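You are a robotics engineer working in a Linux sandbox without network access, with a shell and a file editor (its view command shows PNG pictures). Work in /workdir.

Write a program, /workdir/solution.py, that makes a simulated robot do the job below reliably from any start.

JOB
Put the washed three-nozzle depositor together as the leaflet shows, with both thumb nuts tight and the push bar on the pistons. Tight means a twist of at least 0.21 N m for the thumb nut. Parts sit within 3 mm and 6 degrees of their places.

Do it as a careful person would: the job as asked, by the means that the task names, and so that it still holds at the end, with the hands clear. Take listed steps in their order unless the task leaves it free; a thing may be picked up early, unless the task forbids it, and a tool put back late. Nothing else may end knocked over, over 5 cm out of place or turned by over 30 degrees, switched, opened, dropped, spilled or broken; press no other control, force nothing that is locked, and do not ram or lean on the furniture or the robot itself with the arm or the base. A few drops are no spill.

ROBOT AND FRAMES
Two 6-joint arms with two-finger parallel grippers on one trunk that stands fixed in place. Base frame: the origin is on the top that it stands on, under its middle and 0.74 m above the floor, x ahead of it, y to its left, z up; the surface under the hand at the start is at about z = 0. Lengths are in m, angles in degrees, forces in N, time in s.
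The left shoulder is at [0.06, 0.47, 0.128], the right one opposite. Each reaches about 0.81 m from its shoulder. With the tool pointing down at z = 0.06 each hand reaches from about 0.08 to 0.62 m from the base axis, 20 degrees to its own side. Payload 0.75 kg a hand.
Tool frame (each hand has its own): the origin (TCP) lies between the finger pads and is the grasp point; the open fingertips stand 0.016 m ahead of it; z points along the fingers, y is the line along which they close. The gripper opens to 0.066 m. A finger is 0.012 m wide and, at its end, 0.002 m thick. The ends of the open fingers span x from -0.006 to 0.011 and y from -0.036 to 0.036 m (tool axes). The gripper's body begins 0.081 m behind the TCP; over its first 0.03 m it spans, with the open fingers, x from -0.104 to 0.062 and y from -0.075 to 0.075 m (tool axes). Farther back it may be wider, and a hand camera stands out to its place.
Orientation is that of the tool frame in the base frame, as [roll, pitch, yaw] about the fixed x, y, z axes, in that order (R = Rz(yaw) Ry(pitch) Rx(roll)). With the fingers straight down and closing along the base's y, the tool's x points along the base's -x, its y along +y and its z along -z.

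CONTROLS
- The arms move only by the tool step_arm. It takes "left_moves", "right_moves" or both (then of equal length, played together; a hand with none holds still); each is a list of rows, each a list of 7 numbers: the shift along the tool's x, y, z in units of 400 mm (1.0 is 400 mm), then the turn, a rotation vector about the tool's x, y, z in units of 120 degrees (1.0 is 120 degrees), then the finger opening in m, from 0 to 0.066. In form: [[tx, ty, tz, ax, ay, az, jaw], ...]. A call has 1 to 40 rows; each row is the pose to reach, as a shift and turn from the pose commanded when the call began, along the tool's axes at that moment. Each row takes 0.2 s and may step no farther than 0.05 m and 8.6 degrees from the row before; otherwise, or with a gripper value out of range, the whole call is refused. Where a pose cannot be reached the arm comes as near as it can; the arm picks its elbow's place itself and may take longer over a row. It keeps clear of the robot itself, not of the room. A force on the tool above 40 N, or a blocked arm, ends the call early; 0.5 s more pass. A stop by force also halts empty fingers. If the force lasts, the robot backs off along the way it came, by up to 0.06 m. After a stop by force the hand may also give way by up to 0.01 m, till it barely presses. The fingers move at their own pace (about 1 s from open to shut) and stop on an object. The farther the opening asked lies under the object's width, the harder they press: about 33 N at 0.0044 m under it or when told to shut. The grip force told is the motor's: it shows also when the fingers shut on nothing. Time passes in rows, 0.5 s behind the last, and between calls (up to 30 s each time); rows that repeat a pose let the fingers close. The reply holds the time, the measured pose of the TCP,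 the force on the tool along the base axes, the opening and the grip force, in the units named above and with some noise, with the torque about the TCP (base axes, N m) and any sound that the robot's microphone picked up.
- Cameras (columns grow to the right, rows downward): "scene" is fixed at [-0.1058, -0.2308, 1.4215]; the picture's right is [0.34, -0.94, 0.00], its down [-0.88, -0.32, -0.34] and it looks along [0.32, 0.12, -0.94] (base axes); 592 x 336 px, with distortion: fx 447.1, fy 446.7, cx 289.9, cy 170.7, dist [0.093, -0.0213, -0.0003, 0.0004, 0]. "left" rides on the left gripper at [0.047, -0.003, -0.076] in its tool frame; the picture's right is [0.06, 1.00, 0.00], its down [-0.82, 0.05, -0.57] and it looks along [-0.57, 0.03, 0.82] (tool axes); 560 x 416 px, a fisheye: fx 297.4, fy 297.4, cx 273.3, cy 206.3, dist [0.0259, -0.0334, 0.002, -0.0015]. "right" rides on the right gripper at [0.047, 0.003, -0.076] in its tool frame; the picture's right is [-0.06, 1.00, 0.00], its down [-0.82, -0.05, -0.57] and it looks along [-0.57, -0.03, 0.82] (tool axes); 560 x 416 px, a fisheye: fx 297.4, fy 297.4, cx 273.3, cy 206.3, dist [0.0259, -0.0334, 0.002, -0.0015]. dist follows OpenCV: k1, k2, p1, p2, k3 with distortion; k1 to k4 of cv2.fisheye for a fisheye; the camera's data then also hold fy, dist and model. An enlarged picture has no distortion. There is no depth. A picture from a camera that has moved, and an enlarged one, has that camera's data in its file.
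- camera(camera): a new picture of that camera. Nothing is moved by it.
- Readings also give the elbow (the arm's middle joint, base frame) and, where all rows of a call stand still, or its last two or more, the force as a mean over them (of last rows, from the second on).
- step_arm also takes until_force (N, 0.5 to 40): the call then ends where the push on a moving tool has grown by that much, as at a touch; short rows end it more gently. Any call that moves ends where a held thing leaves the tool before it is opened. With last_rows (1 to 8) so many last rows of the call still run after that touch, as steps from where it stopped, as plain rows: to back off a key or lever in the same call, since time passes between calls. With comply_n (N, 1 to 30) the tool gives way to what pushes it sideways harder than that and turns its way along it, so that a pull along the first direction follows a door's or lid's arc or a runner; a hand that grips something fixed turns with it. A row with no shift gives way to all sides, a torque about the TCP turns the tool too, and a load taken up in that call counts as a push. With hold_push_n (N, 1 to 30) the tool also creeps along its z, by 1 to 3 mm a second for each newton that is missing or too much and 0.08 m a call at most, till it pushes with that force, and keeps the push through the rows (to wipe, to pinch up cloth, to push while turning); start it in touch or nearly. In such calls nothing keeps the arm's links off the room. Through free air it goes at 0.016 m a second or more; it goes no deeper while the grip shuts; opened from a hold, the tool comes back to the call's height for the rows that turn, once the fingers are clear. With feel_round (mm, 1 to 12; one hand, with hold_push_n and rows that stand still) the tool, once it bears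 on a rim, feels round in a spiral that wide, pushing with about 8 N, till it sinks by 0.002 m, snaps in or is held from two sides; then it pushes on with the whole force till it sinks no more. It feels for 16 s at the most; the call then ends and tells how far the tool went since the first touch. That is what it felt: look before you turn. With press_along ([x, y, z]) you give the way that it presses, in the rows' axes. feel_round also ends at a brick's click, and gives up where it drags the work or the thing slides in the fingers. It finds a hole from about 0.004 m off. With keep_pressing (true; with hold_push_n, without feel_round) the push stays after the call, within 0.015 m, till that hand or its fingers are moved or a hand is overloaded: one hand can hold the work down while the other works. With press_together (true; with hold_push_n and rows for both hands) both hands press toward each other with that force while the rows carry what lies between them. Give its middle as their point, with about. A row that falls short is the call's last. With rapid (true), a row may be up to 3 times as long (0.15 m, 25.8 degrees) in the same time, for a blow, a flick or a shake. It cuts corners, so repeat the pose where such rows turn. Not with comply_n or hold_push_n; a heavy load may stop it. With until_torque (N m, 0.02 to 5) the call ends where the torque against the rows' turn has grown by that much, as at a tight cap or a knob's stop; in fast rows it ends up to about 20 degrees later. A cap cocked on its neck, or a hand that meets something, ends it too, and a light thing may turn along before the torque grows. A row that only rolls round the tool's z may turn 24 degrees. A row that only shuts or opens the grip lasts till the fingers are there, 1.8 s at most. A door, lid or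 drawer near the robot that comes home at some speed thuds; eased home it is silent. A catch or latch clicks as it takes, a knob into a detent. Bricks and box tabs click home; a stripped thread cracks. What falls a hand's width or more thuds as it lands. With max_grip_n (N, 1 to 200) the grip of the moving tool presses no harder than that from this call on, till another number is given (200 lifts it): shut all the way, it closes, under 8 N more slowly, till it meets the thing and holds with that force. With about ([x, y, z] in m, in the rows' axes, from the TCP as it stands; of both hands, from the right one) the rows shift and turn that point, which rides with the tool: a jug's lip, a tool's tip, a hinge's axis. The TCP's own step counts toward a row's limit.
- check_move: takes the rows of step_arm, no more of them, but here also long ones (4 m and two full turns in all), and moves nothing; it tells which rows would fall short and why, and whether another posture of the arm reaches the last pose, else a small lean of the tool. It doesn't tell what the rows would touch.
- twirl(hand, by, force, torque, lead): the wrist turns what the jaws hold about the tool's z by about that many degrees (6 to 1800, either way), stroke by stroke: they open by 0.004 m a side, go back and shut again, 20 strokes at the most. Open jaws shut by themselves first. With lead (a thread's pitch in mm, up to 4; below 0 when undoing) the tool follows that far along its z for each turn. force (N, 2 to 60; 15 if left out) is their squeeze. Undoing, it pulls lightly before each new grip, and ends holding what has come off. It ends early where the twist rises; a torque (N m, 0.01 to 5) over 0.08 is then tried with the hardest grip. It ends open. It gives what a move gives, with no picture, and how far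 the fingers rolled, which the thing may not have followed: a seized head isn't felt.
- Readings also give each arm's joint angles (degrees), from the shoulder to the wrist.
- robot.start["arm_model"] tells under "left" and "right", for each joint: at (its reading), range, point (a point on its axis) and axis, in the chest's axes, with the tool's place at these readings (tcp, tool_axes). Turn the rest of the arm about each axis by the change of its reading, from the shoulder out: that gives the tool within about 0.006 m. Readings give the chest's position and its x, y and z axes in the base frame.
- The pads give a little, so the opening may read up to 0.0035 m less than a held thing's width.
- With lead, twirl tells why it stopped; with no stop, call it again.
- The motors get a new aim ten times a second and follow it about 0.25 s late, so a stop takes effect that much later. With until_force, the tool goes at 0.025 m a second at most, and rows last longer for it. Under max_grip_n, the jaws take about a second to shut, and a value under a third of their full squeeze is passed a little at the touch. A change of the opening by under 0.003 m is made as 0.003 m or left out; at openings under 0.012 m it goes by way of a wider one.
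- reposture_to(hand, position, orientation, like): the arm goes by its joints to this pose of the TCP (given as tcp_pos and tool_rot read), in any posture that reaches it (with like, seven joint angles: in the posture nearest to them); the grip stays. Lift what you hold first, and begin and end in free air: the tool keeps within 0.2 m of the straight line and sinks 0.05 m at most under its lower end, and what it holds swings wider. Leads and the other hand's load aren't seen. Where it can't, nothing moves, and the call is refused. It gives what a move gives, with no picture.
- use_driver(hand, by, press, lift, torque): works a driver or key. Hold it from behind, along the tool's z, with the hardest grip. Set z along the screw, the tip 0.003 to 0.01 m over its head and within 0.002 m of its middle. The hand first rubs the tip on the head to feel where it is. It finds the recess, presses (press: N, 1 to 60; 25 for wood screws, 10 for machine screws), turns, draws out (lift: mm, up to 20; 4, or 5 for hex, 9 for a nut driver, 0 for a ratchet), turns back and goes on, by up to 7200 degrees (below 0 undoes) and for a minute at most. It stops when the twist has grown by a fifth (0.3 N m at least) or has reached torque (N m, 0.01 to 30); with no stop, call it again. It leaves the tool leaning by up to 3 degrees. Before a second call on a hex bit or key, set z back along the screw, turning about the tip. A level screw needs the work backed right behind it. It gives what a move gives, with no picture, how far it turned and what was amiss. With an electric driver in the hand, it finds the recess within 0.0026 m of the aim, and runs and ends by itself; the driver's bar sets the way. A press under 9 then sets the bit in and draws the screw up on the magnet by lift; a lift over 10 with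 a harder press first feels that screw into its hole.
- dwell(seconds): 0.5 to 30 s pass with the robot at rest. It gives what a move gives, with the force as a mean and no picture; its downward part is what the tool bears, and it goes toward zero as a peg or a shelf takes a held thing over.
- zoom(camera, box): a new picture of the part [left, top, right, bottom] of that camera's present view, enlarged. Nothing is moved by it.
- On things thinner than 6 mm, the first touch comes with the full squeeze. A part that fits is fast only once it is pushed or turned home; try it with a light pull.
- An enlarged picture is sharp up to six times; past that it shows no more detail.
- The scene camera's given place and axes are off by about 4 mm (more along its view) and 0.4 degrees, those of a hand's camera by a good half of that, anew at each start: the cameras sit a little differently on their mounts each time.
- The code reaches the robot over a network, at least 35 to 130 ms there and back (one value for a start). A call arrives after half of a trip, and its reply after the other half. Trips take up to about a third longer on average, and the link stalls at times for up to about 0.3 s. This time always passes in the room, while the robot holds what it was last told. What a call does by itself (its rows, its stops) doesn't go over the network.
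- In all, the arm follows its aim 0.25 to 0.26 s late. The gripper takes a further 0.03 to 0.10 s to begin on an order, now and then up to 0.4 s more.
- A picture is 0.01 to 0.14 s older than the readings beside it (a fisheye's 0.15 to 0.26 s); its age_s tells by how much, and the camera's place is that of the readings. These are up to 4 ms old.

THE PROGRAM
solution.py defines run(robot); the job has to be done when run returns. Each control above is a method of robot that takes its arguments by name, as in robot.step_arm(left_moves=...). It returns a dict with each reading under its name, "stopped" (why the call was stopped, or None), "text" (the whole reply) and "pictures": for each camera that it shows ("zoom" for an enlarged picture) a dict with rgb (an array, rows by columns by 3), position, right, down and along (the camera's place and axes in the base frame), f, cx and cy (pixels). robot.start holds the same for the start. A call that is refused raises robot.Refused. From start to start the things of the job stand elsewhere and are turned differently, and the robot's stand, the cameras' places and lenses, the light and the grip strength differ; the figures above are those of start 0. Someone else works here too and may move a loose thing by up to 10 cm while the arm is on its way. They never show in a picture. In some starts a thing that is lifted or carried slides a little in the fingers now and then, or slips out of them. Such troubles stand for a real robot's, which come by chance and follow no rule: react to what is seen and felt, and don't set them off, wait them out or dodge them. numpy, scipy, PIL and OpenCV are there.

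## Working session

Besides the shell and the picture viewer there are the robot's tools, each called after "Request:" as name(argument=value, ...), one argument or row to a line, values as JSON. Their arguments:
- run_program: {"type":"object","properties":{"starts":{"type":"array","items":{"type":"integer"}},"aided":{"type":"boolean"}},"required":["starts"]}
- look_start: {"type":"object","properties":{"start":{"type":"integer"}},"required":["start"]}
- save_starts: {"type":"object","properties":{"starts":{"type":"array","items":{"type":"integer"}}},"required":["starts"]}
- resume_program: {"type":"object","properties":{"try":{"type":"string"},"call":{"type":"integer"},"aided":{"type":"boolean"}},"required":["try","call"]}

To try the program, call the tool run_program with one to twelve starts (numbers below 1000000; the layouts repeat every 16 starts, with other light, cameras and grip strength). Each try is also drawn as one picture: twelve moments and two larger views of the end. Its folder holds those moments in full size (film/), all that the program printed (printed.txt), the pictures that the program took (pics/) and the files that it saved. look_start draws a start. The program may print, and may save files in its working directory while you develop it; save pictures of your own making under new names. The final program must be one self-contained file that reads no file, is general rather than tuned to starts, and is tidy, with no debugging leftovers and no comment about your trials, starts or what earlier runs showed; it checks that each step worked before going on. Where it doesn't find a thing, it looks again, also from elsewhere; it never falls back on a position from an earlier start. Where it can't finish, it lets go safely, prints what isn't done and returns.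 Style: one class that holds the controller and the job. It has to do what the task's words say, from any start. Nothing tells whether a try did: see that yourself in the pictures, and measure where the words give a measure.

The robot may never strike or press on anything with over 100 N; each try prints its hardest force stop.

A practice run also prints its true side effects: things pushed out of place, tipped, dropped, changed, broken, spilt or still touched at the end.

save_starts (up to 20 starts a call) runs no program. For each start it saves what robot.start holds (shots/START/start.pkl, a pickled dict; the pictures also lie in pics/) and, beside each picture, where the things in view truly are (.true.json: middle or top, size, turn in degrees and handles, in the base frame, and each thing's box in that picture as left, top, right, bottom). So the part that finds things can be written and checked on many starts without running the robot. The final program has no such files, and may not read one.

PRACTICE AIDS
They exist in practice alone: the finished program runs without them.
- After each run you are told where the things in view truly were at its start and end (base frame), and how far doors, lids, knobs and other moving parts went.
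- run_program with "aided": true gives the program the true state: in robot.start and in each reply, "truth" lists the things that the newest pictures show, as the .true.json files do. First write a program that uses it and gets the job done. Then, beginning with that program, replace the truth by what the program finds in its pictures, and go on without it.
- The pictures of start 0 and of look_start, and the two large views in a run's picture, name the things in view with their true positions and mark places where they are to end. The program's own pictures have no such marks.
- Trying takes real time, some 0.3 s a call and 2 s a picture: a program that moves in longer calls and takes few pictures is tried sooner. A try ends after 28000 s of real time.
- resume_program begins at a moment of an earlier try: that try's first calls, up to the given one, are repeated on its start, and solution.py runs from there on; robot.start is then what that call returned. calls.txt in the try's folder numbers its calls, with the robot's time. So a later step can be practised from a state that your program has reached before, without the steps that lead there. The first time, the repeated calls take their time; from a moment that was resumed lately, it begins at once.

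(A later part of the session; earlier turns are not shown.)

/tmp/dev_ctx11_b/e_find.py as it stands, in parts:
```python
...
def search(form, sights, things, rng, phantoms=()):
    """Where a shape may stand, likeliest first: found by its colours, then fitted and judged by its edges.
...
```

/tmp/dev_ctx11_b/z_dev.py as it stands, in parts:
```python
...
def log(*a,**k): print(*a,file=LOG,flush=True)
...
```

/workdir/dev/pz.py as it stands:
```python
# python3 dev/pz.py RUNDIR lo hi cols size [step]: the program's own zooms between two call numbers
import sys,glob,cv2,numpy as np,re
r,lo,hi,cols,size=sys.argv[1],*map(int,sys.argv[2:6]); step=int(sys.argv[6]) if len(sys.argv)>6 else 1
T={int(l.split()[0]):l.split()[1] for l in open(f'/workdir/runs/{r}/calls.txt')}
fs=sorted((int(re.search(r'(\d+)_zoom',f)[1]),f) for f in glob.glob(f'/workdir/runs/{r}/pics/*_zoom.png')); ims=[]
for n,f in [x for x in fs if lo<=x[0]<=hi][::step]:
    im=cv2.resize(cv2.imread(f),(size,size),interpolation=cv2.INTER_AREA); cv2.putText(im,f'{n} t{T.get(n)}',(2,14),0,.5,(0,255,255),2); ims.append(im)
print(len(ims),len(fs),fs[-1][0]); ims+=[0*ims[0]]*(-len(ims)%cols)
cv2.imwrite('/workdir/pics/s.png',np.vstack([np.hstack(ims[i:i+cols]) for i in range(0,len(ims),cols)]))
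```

View /workdir/pics/s.png

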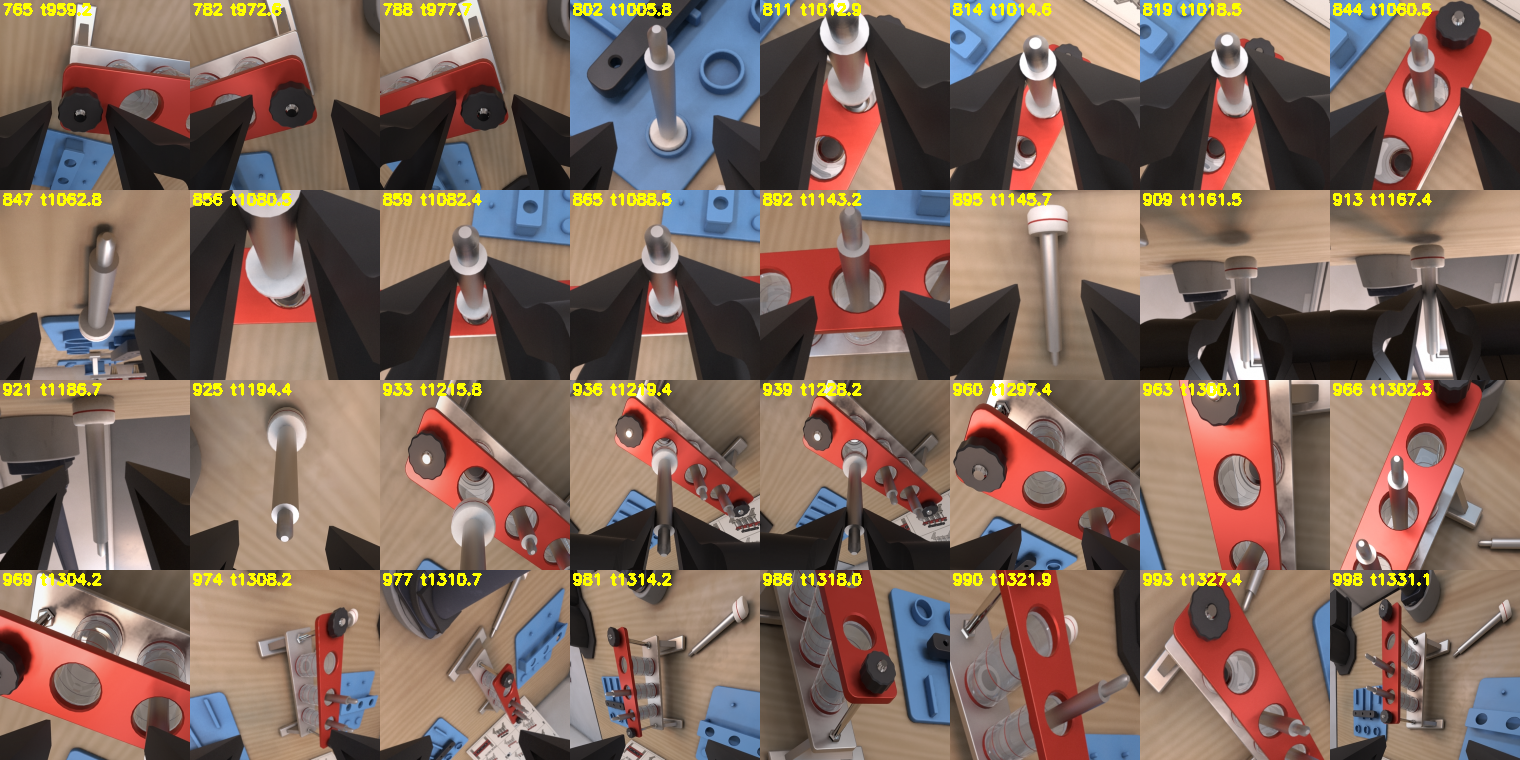

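```bash
cd /workdir && python3 - <<'E'
import glob,re
for r,a,b in (('048_start73',936,960),):
    L=[l.split() for l in open(f'runs/{r}/calls.txt')]; z=[i for i,l in enumerate(L) if l[3]=='zoom']
    ns=sorted(int(re.search(r'(\d+)_zoom',f)[1]) for f in glob.glob(f'runs/{r}/pics/*_zoom.png'))
    print(len(z),len(ns)); i,j=z[ns.index(a)],z[ns.index(b)]
    print(' '.join(f"{l[0]}:{l[3][:4]}{float(l[1])-float(p[1]):.1f}" for p,l in zip(L[i-1:j],L[i:j+1])))
E
python3 dev/pz.py 048_start73 933 939 3 520; cp pics/s.png pics/a.png; python3 dev/pz.py 048_start76 780 1000 8 190
```

```text
149 149
881:zoom0.1 882:step1.1 883:dwel1.1 884:zoom0.0 885:step1.0 886:step0.7 887:step0.8 888:step0.7 889:step16.8 890:step1.0 891:step0.7 892:step0.8 893:step0.8 894:step0.9 895:step0.8 896:step1.0 897:step0.9 898:step1.1 899:step0.8 900:step0.7 901:step1.0 902:step1.8 903:dwel1.0 904:zoom0.1
3 149 1091
32 146 1037
```

View /workdir/pics/a.png

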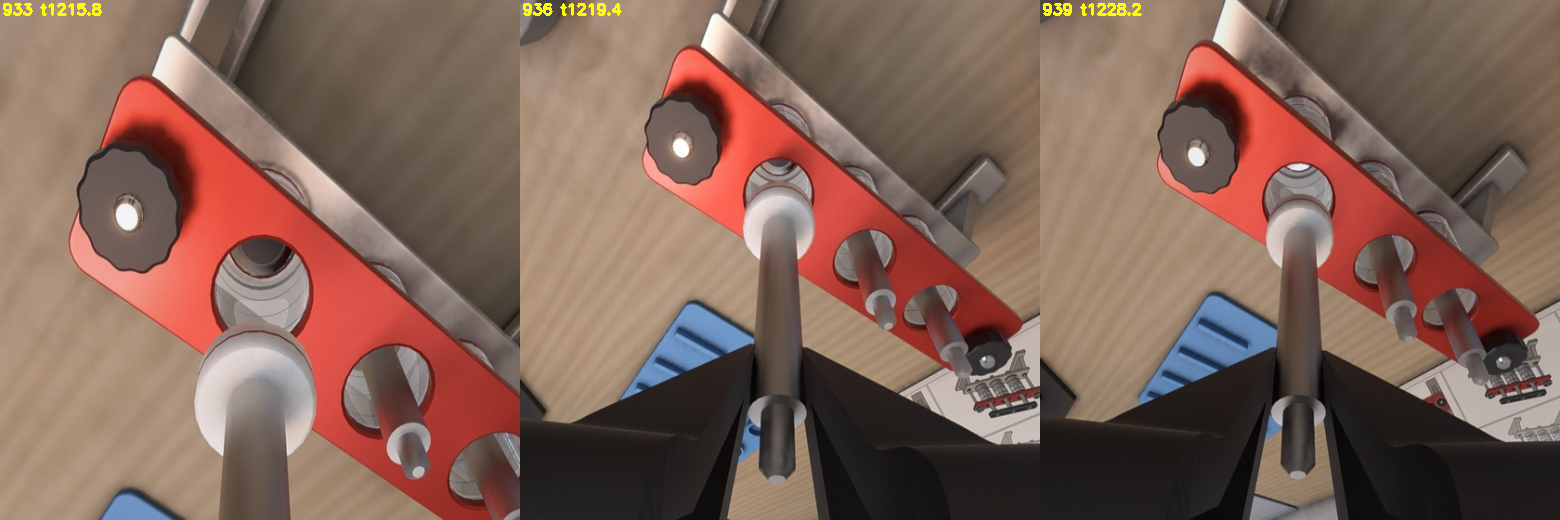

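View /workdir/pics/s.png

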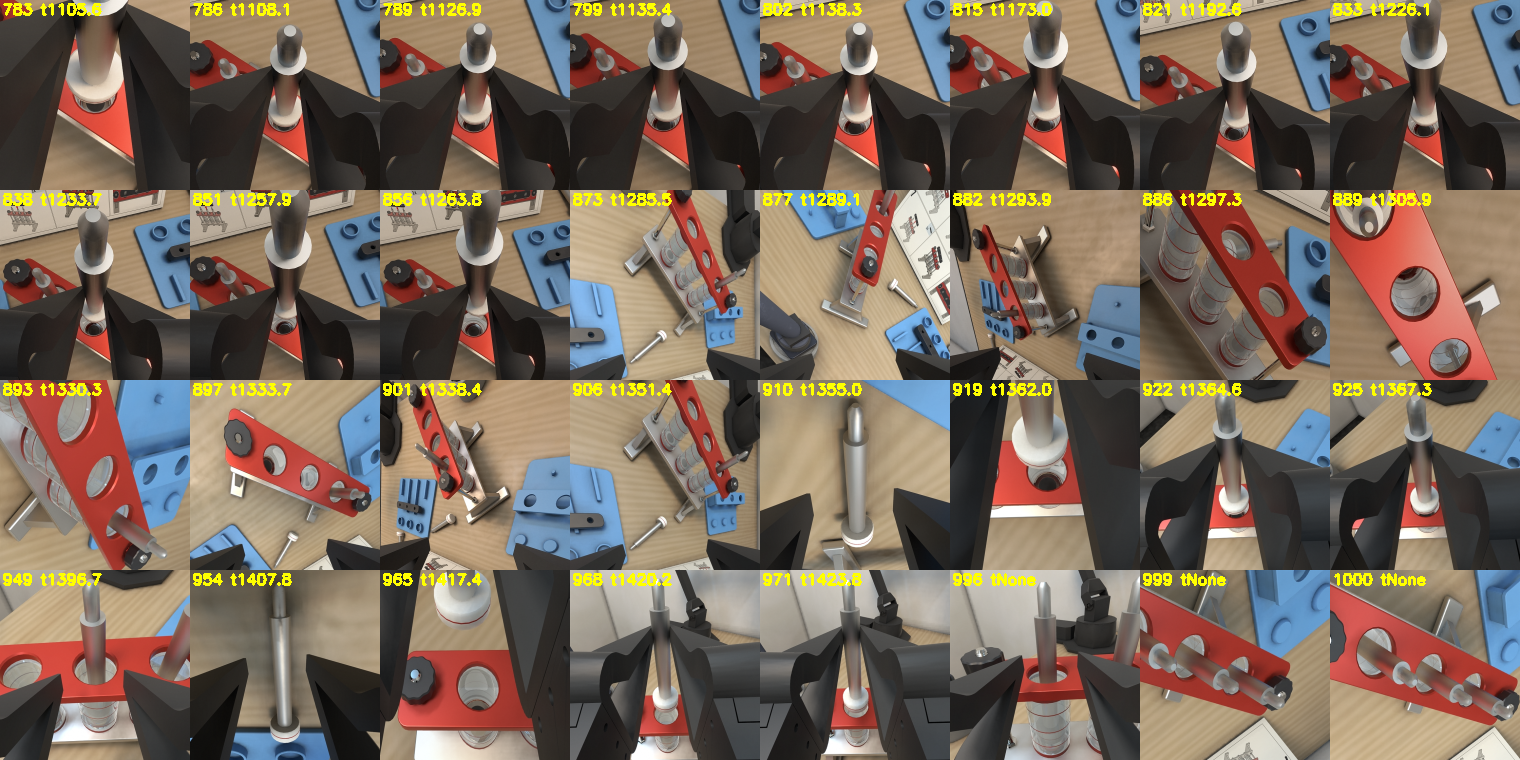

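```bash
cd /workdir
cat > /tmp/t.py <<'E'
import glob,re,numpy as np
P=[];S=[]
for f in sorted(glob.glob('/workdir/runs/03[1-7]*/log.txt')+glob.glob('/workdir/runs/04*/log.txt')):
    cur=None
    for l in open(f):
        if ' PICK ' in l:
            m=re.search(r'PICK (.*) (left|right) tilt (-?\d+) z (\d+)',l); cur=m if 'TABLE' not in l and m[1]=='piston' else None
        elif cur and 'lowered' in l:
            t=np.array([[float(x) for x in q] for q in re.findall(r'\((\S+) (\S+) (\S+)\|(\S+)\)',l)])
            if len(t)<2 or t[0,2]<66: continue
            if t[-1,2]>20: print(f[14:25],cur[2][0],cur[3],cur[4],'el',l.split()[-1],' '.join('(%.1f %.1f %.1f|%d)'%tuple(r) for r in t[-4:]))
            else:
                k=np.argmax(t[:,2]<63); P.append(np.r_[t[k-1,:2],t[k,:2],t[t[:,2]>52,3].max()-np.median(t[:,3]),np.diff(-t[(t[:,2]>55)&(t[:,2]<70),2]).min()])
P=np.array(P); print(len(P),'passed: r before',np.percentile(np.hypot(*P[:,:2].T),[50,75,90,100]).round(1),'after',np.percentile(np.hypot(*P[:,2:4].T),[50,75,90,100]).round(1),'extra force',np.percentile(P[:,4],[50,75,90,100]),'least step',np.percentile(P[:,5],[0,10,25,50]).round(1))
E
python3 /tmp/t.py
```

```text
031_start36 r -30 104 el 63 (0.6 -0.7 64.1|9) (1.0 -0.3 63.5|10) (0.9 -0.3 63.3|9) (1.1 -0.1 63.2|8)
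031_start36 r -30 104 el 74 (0.7 0.5 64.2|7) (0.5 0.0 64.0|8) (0.5 -0.3 63.9|1) (1.2 1.3 63.8|-1)
031_start41 r 60 96 el 63 (0.1 -0.3 75.4|5) (-0.2 -0.3 74.2|9) (-0.3 -0.6 74.3|1) (-0.5 -0.7 74.2|13)
031_start41 r 60 96 el 62 (-0.5 0.1 72.2|5) (0.1 -0.6 72.4|7) (0.0 -1.2 72.6|5) (0.1 -1.3 72.6|10)
031_start41 r 60 96 el 59 (1.2 -0.9 71.8|2) (1.1 -1.0 71.8|6) (0.0 -2.0 71.9|10) (0.1 -1.9 71.9|12)
032_start32 r 75 96 el 90 (-0.4 -0.2 63.7|2) (-0.4 0.7 63.7|6) (-0.4 0.8 63.6|6) (-0.5 0.8 63.6|7)
032_start38 r -30 104 el 66 (0.4 -0.2 64.2|6) (-1.9 -1.7 64.0|8) (-0.8 -1.3 63.7|8) (-0.7 -0.8 63.5|12)
032_start43 r 75 96 el 116 (0.5 1.2 63.3|3) (0.3 1.3 63.4|8) (0.5 1.2 63.3|5) (0.4 1.2 63.3|11)
034_start35 r -30 104 el 73 (0.5 0.5 70.6|9) (0.8 0.7 66.7|6) (0.8 0.2 66.6|7) (1.9 -1.9 66.5|16)
034_start46 r -30 104 el 79 (0.7 -0.2 64.0|-2) (-0.3 -0.2 63.3|7) (-0.8 -0.1 63.0|5) (-0.7 -0.2 63.0|9)
034_start48 l -15 104 el 74 (-1.1 -0.1 74.5|7) (-0.7 -0.7 72.0|5) (-0.5 -3.0 71.6|15)
037_start54 r 45 96 el 67 (0.2 -3.0 62.8|9) (0.1 -3.1 62.6|12) (1.1 -1.2 62.3|7) (0.8 -0.8 61.9|10)
047_start62 l -15 104 el 64 (1.1 0.2 69.1|8) (1.1 -0.8 63.9|6) (0.9 -1.2 63.6|11) (0.1 -1.8 63.2|22)
047_start62 r -15 104 el 60 (-0.9 1.3 65.9|9) (0.5 -0.2 64.7|5) (0.6 -0.1 64.3|11) (1.8 0.0 63.6|14)
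047_start64 r 45 104 el 67 (-1.5 -2.8 66.4|15) (-0.7 -1.0 66.3|12) (-1.0 2.3 66.0|1) (-1.6 -1.5 65.4|19)
047_start65 r -30 104 el 55 (0.0 -0.3 64.6|0) (0.8 1.4 63.8|8) (0.6 1.1 63.2|6) (-1.2 1.3 62.6|11)
047_start66 r -30 104 el 60 (0.4 0.9 64.5|7) (0.2 0.8 64.2|9) (-0.2 0.8 64.1|11) (-0.1 0.8 64.0|-2)
74 passed: r before [0.7 1.2 1.4 3.1] after [0.9 1.3 1.7 2.8] extra force [1. 2. 3. 5.] least step [-0.2  0.   0.1  0.5]
```

```bash
cd /workdir && cat build.sh && wc -l dev/[a-k]_*.py && cat dev/h_moves.py
```

```text
#!/bin/bash
# build.sh [experiment]: with an argument adds the dev wrapper and dev/x_<name>.py
cd /workdir/dev
cat a_geom.py b_parts.py c_vision.py d_arm.py e_find.py f_grips.py g_core.py h_moves.py i_find.py j_job.py > ../solution.py 2>/dev/null
if [ -n "$1" ]; then cat z_dev.py x_lib.py x_$1.py >> ../solution.py; else cat k_run.py >> ../solution.py; fi
python3 -m py_compile ../solution.py
   209 dev/a_geom.py
   144 dev/b_parts.py
   204 dev/c_vision.py
   117 dev/d_arm.py
   246 dev/e_find.py
    78 dev/f_grips.py
   368 dev/g_core.py
   370 dev/h_moves.py
   156 dev/i_find.py
   300 dev/j_job.py
     4 dev/k_run.py
  2196 total

    # ------------------------------------------------------------ choosing how to move a part

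    def place(self, seat):
        return self.where(self.frame) @ seat.pose if seat.on_frame else seat.pose

    def holds(self, thing, T, rise, ignore=(), extra=0.0):
        """For each arm and grip: the cost of holding a part at T, lifting it by rise and backing off, and the tool's pose."""
        grips = GRIPS[thing.form.name]
        tools = T @ spins_of(thing.form)[:, None] @ np.array([grip.tool for grip in grips])
        back = -tools[..., :3, 2] * np.array([grip.back for grip in grips])[:, None]
        out, trapped = np.zeros(3), False
        if thing.form is LUMP or self.overhung(thing.form, T):
            out = way_out(tools)
            way = np.concatenate([np.linspace(out / 3, out, 3), np.linspace(out, out + Z * rise, 8)])
            trapped = self.room_for(thing, poses(T[:3, 3] + way, T[:3, :3])).min(axis=0) < 0
        stages = np.stack([poses(tools[..., :3, 3] + shift, tools[..., :3, :3]) for shift in (0, back / 2, back, out + Z * rise / 2, out + Z * rise)])
        costs = []
        for arm in self.arms:
            q = self.joints(arm, stages)
            cost = np.maximum(strain(q[0]), 0.5 * strain(q).max(axis=0)) + self.bad_luck(tools)
            cost[(np.abs(q - q[0]).max(axis=(0, -1)) > 0.8) | (tools[..., 2, 2] > 0.1) | trapped] = np.inf
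            checked = np.zeros(cost.shape, bool)
            while (due := ~checked & np.isfinite(cost) & (cost <= np.sort(cost, axis=0)[:3].max(axis=0))
                   & ~np.take_along_axis(checked, cost.argmin(axis=0)[None], axis=0)).any():
                room = self.clearance(arm, q[:, due], hand_balls(grips[0].opening / MM), extra, ignore).min(axis=0)
                cost[due] += np.where(room.min(axis=-1) < 0.3, np.inf, 0.4 * ((2.5 - room).clip(0) ** 2).sum(axis=-1))
                checked |= due
            costs.append(cost)
        return np.min(costs, axis=1), tools[np.argmin(costs, axis=1), np.arange(len(grips))]

    def bad_luck(self, tools):
        """A cost for tool poses like those in which something has gone wrong."""
        return sum(np.exp(-(((tools - failed) / (0.7, 0.7, 0.7, 0.04)) ** 2).sum(axis=(-2, -1))) for failed in self.mishaps)

    def overhung(self, form, T):
        """Whether a part at T lies under the rack or the frame."""
        outline = apply(T, form.corners)
        outline[:, 2] = outline[:, 2].max()
        furniture = [(self.where(other), other.form.solids) for other in self.things if other.form in FURNITURE]
        return outline[0, 2] < 0.05 and blocked(outline.mean(axis=0) + Z, outline, furniture).any()

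    def stances(self, thing):
        """The poses that a thing may be said to have: some parts are the same either way up."""
        T, form = self.where(thing), thing.form
        flipped = T @ pose(Z * form.height, turn(X * np.pi))
        if not form.round:
            return [T if T[2, 2] > 0 else flipped]
        return [axial_pose(each[:3, 3], each[:3, 2]) for each in ([T, flipped] if form is BARREL else [T])]

    def room_for(self, thing, T):
        """The least gap between the other things and this one, were it at each of the poses T."""
        return self.room_at(thing, balls_of(thing.form)[:, :3] @ np.swapaxes(T[..., :3, :3], -1, -2) + T[..., None, :3, 3])

    def room_at(self, thing, points):
        others = [(self.where(other), other.form) for other in self.things if thing not in (other, other.parent)]
        return np.min([gaps(points, *other, 0.06).min(axis=-1) for other in others + [(np.eye(4), MAST), (np.eye(4), BASES)]], axis=0)

    def rests(self, thing, tilts):
        """Free places on the table for a thing: some between the arms, and one near each."""
        spots = np.array(box(np.arange(0.1, 0.5, 0.025), np.arange(-0.45, 0.41, 0.025), (0,)))
        ways = rests_of(thing.form, tilts)
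        candidates = poses(spots[:, None] + ways[:, :3, 3], ways[:, :3, :3])
        room = self.room_for(thing, candidates)
        free = room > 0.025
        crowding = 2 * (0.06 - room.max(axis=1)).clip(0)
        reach = np.array([np.linalg.norm((spots - arm.shoulder)[:, :2], axis=1) for arm in self.arms])
        chosen = []
        for rank, count in ((reach.max(axis=0), 5), (abs(reach[0] - 0.36), 1), (abs(reach[1] - 0.36), 1)):
            for _ in range(count):
                taken = (np.linalg.norm(spots[:, None] - spots[chosen], axis=2) < 0.045).any(axis=1)
                chosen.append(np.where(free.any(axis=1) & ~taken, rank + crowding, np.inf).argmin())
        return [Record(pose=T, entry=0.0, safe=np.inf, on_frame=False, cost=1 - T[2, 2]) for T in candidates[chosen][free[chosen]]]

    def route(self, thing, seat, by_table):
        """The cheapest way to take a thing to its seat, or first to a rest from where it can better be taken there."""
        form, stances = thing.form, self.stances(thing)
        grips = GRIPS[form.name]
        own = np.array([grip.cost for grip in grips])
        picks = [self.holds(thing, stance, 0.04) for stance in stances]
        picking = np.min([cost for cost, _ in picks], axis=0) + own

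        def leg(to, cost, tools, later):
            a, k = np.unravel_index((picking + cost).argmin(), cost.shape)
            s = np.argmin([costs[a, k] for costs, _ in picks])
            return Record(cost=(picking + cost)[a, k] + later, thing=thing, arm=self.arms[a], grip=grips[k],
                          stance=stances[s], tool=picks[s][1][a, k], seat=to, end=tools[a, k])

        seating, tools = self.holds(thing, self.place(seat), seat.entry + 0.02, [thing], 2 * MM)
        feet = np.array([inverse(grip.tool @ self.left.mount)[:3, 3] for grip in grips])
        seating += np.where(feet[:, 1] < -1.3 * feet[:, 2], UNSEEN, 0)
        if form is NUT:
            elbows = np.array([self.joints(arm, each)[:, 2] for arm, each in zip(self.arms, tools)])
            seating += [12 * grip.tilt ** 2 for grip in grips] + (55 * DEG - elbows).clip(0) / (5 * DEG)
        best = leg(seat, seating, tools, 0)
        if by_table and best.cost > picking.min() + seating.min() + RELAY:
            for rest in self.rests(thing, RESTING_TILTS[form]):
                resting, tools = self.holds(thing, rest.pose, 0.04, [thing])
                later = min((resting + own + seating).min(), 30 + 10 * angle(rest.pose[:3, 2], Z))
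                best = min(best, leg(rest, resting, tools, later + rest.cost + RELAY), key=lambda way: way.cost)
        return best

    def touches(self, pushed):
        """Tool poses that touch a part with the lower fingertip, or the frame's deck with both, and the ways that they push."""
        T, body = self.where(pushed), FRAME.solids[0] if pushed is self.frame else pushed.form
        if pushed is self.frame:
            heading, tilt, side = np.radians(box(np.add((-90, 90), yaw_of(T) / DEG), range(30, 76, 5), (0, 180))).T
        else:
            heading, tilt, side = np.radians(box(range(0, 360, 10), range(0, 61, 5), (-90, 90))).T
        R, ways = about(Z, heading) @ about(Y, -tilt) @ about(Z, side) @ DOWN, about(Z, heading)[..., 0]
        middle = apply(T, (body.corners.min(axis=0) + body.corners.max(axis=0)) / 2)
        touch = middle + ways * ((apply(T, body.corners) - middle) @ ways.T).min(axis=0)[:, None]
        tip = R @ (PAD_MIDDLE, 0, TIP) + R[..., 1] * np.sin(side)[:, None] * WIDE_OPEN / 2
        return poses(touch - tip * MM, R), ways

    def push_for(self, thing, pushed):
        """The push, on a part itself or on the frame over it, that gives the part the most headroom."""
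        P, best = self.where(pushed), Record(merit=-np.inf)
        column = apply(self.where(thing), Z * thing.form.height / 2) + Z * np.arange(0.02, 0.1, 0.005)[:, None]
        touching, ways = self.touches(pushed)
        moving = [other for other in self.things if pushed in (other, other.parent)]
        least = min(self.room_for(pushed, shifted(P, Z * 0.004)), 0) - 1 * MM
        for arm in self.arms:
            cost = self.bad_luck(touching) + np.zeros(len(ways))
            for back, push in [(0.05, -0.008), (0.025, -0.008)] + [(0, push) for push in np.arange(-0.008, 0.1, 0.004)]:
                tools = poses(touching[:, :3, 3] + push * ways - back * touching[:, :3, 2], touching[:, :3, :3])
                q = self.joints(arm, tools)
                cost = np.maximum(cost, strain(q))
                k = np.flatnonzero(np.isfinite(cost))
                if not len(k):
                    break
                shift = max(push, 0) * ways[k]
                room = self.clearance(arm, q[k], hand_balls(WIDE_OPEN), ignore=moving if push > -0.006 else [thing]).min(axis=1)
                cost[k[(room < 0.8) | (self.room_for(pushed, poses(P[:3, 3] + shift + Z * 0.004, P[:3, :3])) < least)]] = np.inf
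                headroom = self.room_at(thing, column + (shift if pushed is thing else -shift)[:, None])
                merit = 300 * headroom + 30 * push - cost[k]
                if pushed is self.frame:
                    merit -= 0.5 * self.awkwardness(poses(P[:3, 3] + shift, P[:3, :3]))
                if push > 0.01 and merit.max() > best.merit:
                    best = Record(merit=merit.max(), arm=arm, pushed=pushed, touch=touching[k[merit.argmax()]], shift=shift[merit.argmax()])
        return best

    # ------------------------------------------------------------ picking and placing

    def reach_in(self, arm, tool):
        """Bring the fingers to a pose along their own length, having looked where the hand is."""
        self.travel(arm, self.joints(arm, tool @ pose(-Z * 0.05)))
        self.look(arm, [], tool[:3, 3] + box((-0.1, 0.1), (-0.1, 0.1), (0,)))
        self.steer(arm, tool @ pose(-Z * 0.045), tool)

    def steer(self, arm, *goals):
        for goal in goals:
            if not self.line(arm, goal, step=0.004):
                self.settle(arm, goal, np.zeros(3), 1.5 * MM, 2)

    def push_out(self, thing):
        """Push a part that the fingers can't get round into the open, or the frame off it."""
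        by_frame = gaps(apply(self.where(thing), thing.form.corners) + Z * 0.03, self.where(self.frame), FRAME, 0.03).min() < 0.02
        plan = max((self.push_for(thing, pushed) for pushed in [thing] + [self.frame] * int(by_frame)), key=lambda each: each.merit)
        if np.isfinite(plan.merit):
            start, self.tried, plan.arm.jaw = shifted(plan.touch, -0.008 * unit(plan.shift)), [plan.touch], WIDE_OPEN * MM
            self.reach_in(plan.arm, start)
            self.steer(plan.arm, shifted(plan.touch, plan.shift), start, start @ pose(-Z * 0.05))
            self.assume(plan.pushed, shifted(plan.pushed.pose, plan.shift), spread_of((4, 4, 0.1), (0.03, 0.03, 4)))

    def drag_out(self, thing):
        """Pinch a small part any way round and draw it into the open; False if no hand can."""
        middle = apply(self.where(thing), Z * thing.form.height / 2)
        self.things.remove(thing)
        costs, tools = self.holds(Record(form=LUMP), pose(middle - Z * NUT_MIDDLE), 0.04)
        self.things.append(thing)
        a, k = np.unravel_index(costs.argmin(), costs.shape)
        if not np.isfinite(costs[a, k]):
            return False
        arm, out, self.tried = self.arms[a], shifted(tools[a, k], way_out(tools[a, k])), [tools[a, k]]
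        arm.jaw = GRIPS[LUMP.name][k].opening
        self.reach_in(arm, tools[a, k])
        self.grip(arm, 0, 10)
        self.steer(arm, out)
        self.grip(arm, GRIPS[LUMP.name][k].opening)
        self.steer(arm, out @ pose(-Z * 0.05))
        return True

    @staticmethod
    def following(form, old, new, tool):
        """Where a tool pose goes when the part that it holds goes from old to new, a round part without spinning."""
        R = swing(old[:3, 2], new[:3, 2]) @ old[:3, :3] if form.round else new[:3, :3]
        return pose(new[:3, 3], R) @ inverse(old) @ tool

    def pick(self, plan):
        """Take a thing as planned; False if it lies otherwise than the plan has it."""
        arm, grip, thing = plan.arm, plan.grip, plan.thing
        self.trouble, self.tried = plan.stance[:3, 3], [plan.tool]
        if thing.parent is None:
            self.assume(thing, plan.stance, self.covariance[thing.slot, thing.slot] + self.slacks(thing)[1])
        before, fingers = self.where(thing), hand_balls(grip.opening / MM)
        for back in (grip.back + 0.025, grip.back):
            q = self.joints(arm, plan.tool @ pose(-Z * back))
            if np.isfinite(strain(q)) and self.clearance(arm, q, fingers, 5 * MM).min() > 1:
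                break
        arm.jaw = grip.opening
        self.travel(arm, q)
        if not self.look(arm, [thing])[0]:
            self.phantoms.append((before, thing.form))
            raise Setback(f"the {thing.form.name} is no longer where it was")
        goal = self.following(thing.form, before, self.where(thing), plan.tool)
        off = max(np.linalg.norm(apply(goal, grip.pinch) - apply(plan.tool, grip.pinch)) / 0.012, angle(goal[:3, 2], plan.tool[:3, 2]) / (9 * DEG))
        if off > thing.leeway or self.clearance(arm, self.joints(arm, goal), fingers).min() < -0.5:
            thing.leeway += 0.3
            return False
        self.line(arm, goal @ pose(-Z * (grip.back - 0.004)))
        self.settle(arm, goal @ pose(-Z * (grip.back - 0.004)), grip.pinch, 2.5 * MM)
        if self.line(arm, goal @ pose(-Z * 0.004)) in (None, SHORT) and (inverse(self.where(arm)) @ goal)[2, 3] < 0.013:
            self.settle(arm, goal, grip.pinch, 1.0 * MM)
            self.grip(arm, 0)
        if arm.jaw > 0 or abs(arm.opening - grip.width + 2 * MM) > 4 * MM:
            self.grip(arm, grip.opening)
            self.line(arm, goal @ pose(-Z * grip.back))
            raise Setback(f"the fingers missed the {thing.form.name}")
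        arm.held, arm.grasp, thing.grip, thing.stance = thing, arm.opening, grip, plan.stance
        in_hand = squeezed(thing.form, inverse(self.where(arm)) @ self.where(thing), grip)
        self.assume(thing, in_hand, spread_of(0.3, 0.5), arm)
        self.loosen(thing, 2 * self.slacks(thing)[1])
        return True

    def tool_over(self, plan, height):
        """The tool pose, close to the planned one, that holds the part at a height over its seat."""
        form, planned = plan.thing.form, plan.end @ plan.thing.pose
        target = shifted(self.place(plan.seat), Z * height)
        if not form.round and planned[:3, 0] @ target[:3, 0] < 0:
            target = target @ flat_pose(0, 0, np.pi)
        return self.following(form, planned, target, plan.end)

    def height(self, plan):
        return self.where(plan.thing)[2, 3] - self.place(plan.seat)[2, 3]

    def seat_round(self, thing, margin):
        """The empty seat that a part is in, up to a margin over its entry, if there is one."""
        for seat in self.seats:
            x, y, z = apply(inverse(self.place(seat)), self.where(thing)[:3, 3])
            if seat.form is thing.form and not seat.thing and np.hypot(x, y) < 0.015 and -0.01 < z < seat.entry + margin:
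                return seat
        return None

    def look_at_seat(self, arm, seat, things=()):
        """Look at a seat, fit the frame by itself or by its plate, and tell whether these things near it are seen."""
        self.trouble = self.place(seat)[:3, 3]
        points = [apply(self.where(thing), thing.form.corners) for thing in things]
        points.append(self.place(seat)[:3, 3] + box((-0.04, 0.04), (-0.04, 0.04), (seat.entry,)))
        marks = [self.frame] + [each.thing for each in self.seats if each.form is PLATE and each.thing] if seat.on_frame else []
        seen = self.look(arm, [*marks, *things], np.vstack(points))
        if marks and not any(seen[:len(marks)]):
            raise Setback("the frame doesn't show where it was")
        return all(seen[len(marks):])

    def line_up(self, plan):
        """Bring the held part just over its entry, by looking at both."""
        arm, thing, entry = plan.arm, plan.thing, plan.seat.entry
        for height in (entry + 0.007, entry + 0.004):
            if not self.look_at_seat(arm, plan.seat, [thing]) or angle(self.tool_over(plan, 0)[:3, 2], plan.end[:3, 2]) > 25 * DEG:
                raise Setback(f"the {thing.form.name} isn't held as it was taken")
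            self.settle(arm, self.tool_over(plan, height), thing.pose[:3, 3], np.array([1, 1, 2.5]) * MM)

    def lower(self, plan):
        """Take the held part down till it bears. Below its entry it is steered only if nothing else keeps it upright."""
        arm, entry, form = plan.arm, plan.seat.entry, plan.thing.form
        stalls, sliding, height = 0, np.inf, self.height(plan)
        while stalls < (1 if height < 2 * MM and form is not BAR else 3) and height > -3 * MM:
            step = np.clip(0.3 * min(height, abs(height - entry)), 3.5 * MM, 10 * MM)
            steered = height > entry or form in (PISTON, BAR)
            goal = self.tool_over(plan, height - step) if steered else shifted(self.where(arm), -Z * step)
            if self.line(arm, goal, afresh=False):
                break
            stalls, height = (stalls + 1) * (height - self.height(plan) < 0.8 * MM), self.height(plan)
            sliding = min(sliding, arm.force[2])
            if stalls and arm.force[2] > max(sliding, 4) + 8:
                break

    def feel(self, arm):
        """Feel round with the held part for the hole under it."""
        here = self.where(arm)
        above, below = linkage(arm.shoulder, self.joints(arm, np.stack([here, shifted(here, -0.03 * Z)]))).tool
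        down = unit(below[:3, 3] - above[:3, 3]) @ linkage(arm.shoulder, arm.aim).tool[:3, :3]
        self.send(arm, [np.eye(4)] * 3, hold_push_n=8, feel_round=3, press_along=[*map(float, down)])
        arm.aim = arm.q

    def let_go(self, arm):
        """Open the hand and back it off from what it held."""
        thing, arm.held = arm.held, None
        self.assume(thing, self.where(thing), spread_of(2, 2))
        self.grip(arm, thing.grip.opening)
        self.line(arm, self.where(arm) @ pose(-Z * thing.grip.back))

    def lift(self, arm):
        """Raise the held part clear of what it stood on or in."""
        if self.overhung(arm.held.form, self.where(arm.held)):
            self.line(arm, shifted(self.where(arm), way_out(self.where(arm))))
        seat = self.seat_round(arm.held, 0)
        sunk = self.place(seat)[2, 3] + seat.entry - self.where(arm.held)[2, 3] if seat else 0
        self.line(arm, shifted(self.where(arm), Z * max(0.04, sunk + 0.02)))

    def carry_over(self, plan):
        """Take the held part to just over its seat, first looking from above the frame whether that is still there."""
        arm, seat = plan.arm, plan.seat
        self.lift(arm)
        self.tried = [plan.end]
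        goal, balls = self.tool_over(plan, seat.entry + 0.02), self.bulk(arm)
        top = max(apply(self.where(thing), thing.form.corners)[:, 2].max() for thing in self.things if self.frame in (thing, thing.parent))
        rise = top + 0.01 - (apply(goal, balls[:, :3])[:, 2] - balls[:, 3]).min()
        if seat.on_frame and rise > 0.01:
            self.travel(arm, self.raised(arm, self.joints(arm, goal), goal[2, 3] + rise))
            self.look_at_seat(arm, seat)
        self.travel(arm, self.joints(arm, self.tool_over(plan, seat.entry + 0.02)))
        self.trouble = self.place(seat)[:3, 3]

    def bring(self, plan):
        """Carry the held part to its seat, work it in and let go of it."""
        arm, seat, thing = plan.arm, plan.seat, plan.thing
        away = np.linalg.norm((self.where(thing) - self.place(seat))[:2, 3])
        inside = seat.on_frame and away < 0.008 and self.height(plan) < max(seat.safe, 0.7 * seat.entry)
        if inside:
            self.line(arm, self.tool_over(plan, self.height(plan) + 2 * MM))
            self.lower(plan)
        else:
            self.carry_over(plan)
        for attempt in range(0 if inside else 5):
            self.line_up(plan)
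            self.lower(plan)
            if self.height(plan) > seat.safe and (thing.form is not NUT or attempt > 1):  # Feeling may tip a nut in the fingers.
                stuck_at = self.height(plan)
                self.feel(arm)
                if thing.form is PISTON and self.height(plan) < stuck_at - 4 * MM:
                    self.lower(plan)
            if self.height(plan) < seat.safe:
                inside = True
                break
            self.line(arm, shifted(self.where(arm), Z * (seat.entry + 0.015 - self.height(plan))))
            self.loosen(self.frame, self.slacks(self.frame)[1])
        if not inside:
            raise Setback(f"the {thing.form.name} won't go into its place")
        self.let_go(arm)

    def check_rest(self, plan):
        """Look whether a part has stayed where it was set down, and shun the same move from now on."""
        self.mishaps.append(plan.end)
        self.assume(plan.thing, plan.seat.pose, spread_of((2.5, 2.5, 0.3), (0.2, 0.2, 2.5)))
        if not self.look(plan.arm, [plan.thing])[0]:
            raise Setback(f"the {plan.thing.form.name} didn't stay where it was put")

    def check_seat(self, seat, thing, arm=None):
        """Look whether a part sits well in its seat, and note it there if so. One that shows from no side is forgotten."""
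        form, seat.thing = thing.form, None
        home = shifted(seat.pose, Z * THREAD * (form is NUT))
        slack = spread_of((3, 3, 1.5) if form is BAR else (0.5, 0.5, 1.5), 1.5 if form in (PISTON, BAR) else 0.7)
        for widening, arm in zip((1, 1, 9), (arm, None, None)):
            self.assume(thing, home, widening * slack, self.frame)
            self.loosen(self.frame, self.slacks(self.frame)[0])
            arm = arm or self.stand_over(self.place(seat)[:3, 3])
            if arm and self.look_at_seat(arm, seat, [thing]):
                break
        else:
            self.phantoms.append((self.where(thing), form))
            self.forget(thing)
            raise Setback(f"the {form.name} doesn't show in its place")
        top = apply(inverse(home) @ thing.pose, Z * form.height) - Z * form.height
        if max(np.linalg.norm(top[:2]), top[2]) < min(2 + 0.5 * seat.tries, 4.5) * MM and angle(thing.pose[:3, 2], Z) < 4 * DEG:
            seat.thing = thing
            if form not in (PISTON, BAR):
                self.assume(thing, home, spread_of((0.4, 0.4, 0.1), (0.1, 0.1, 0.3)), self.frame)
        return seat.thing is thing
```

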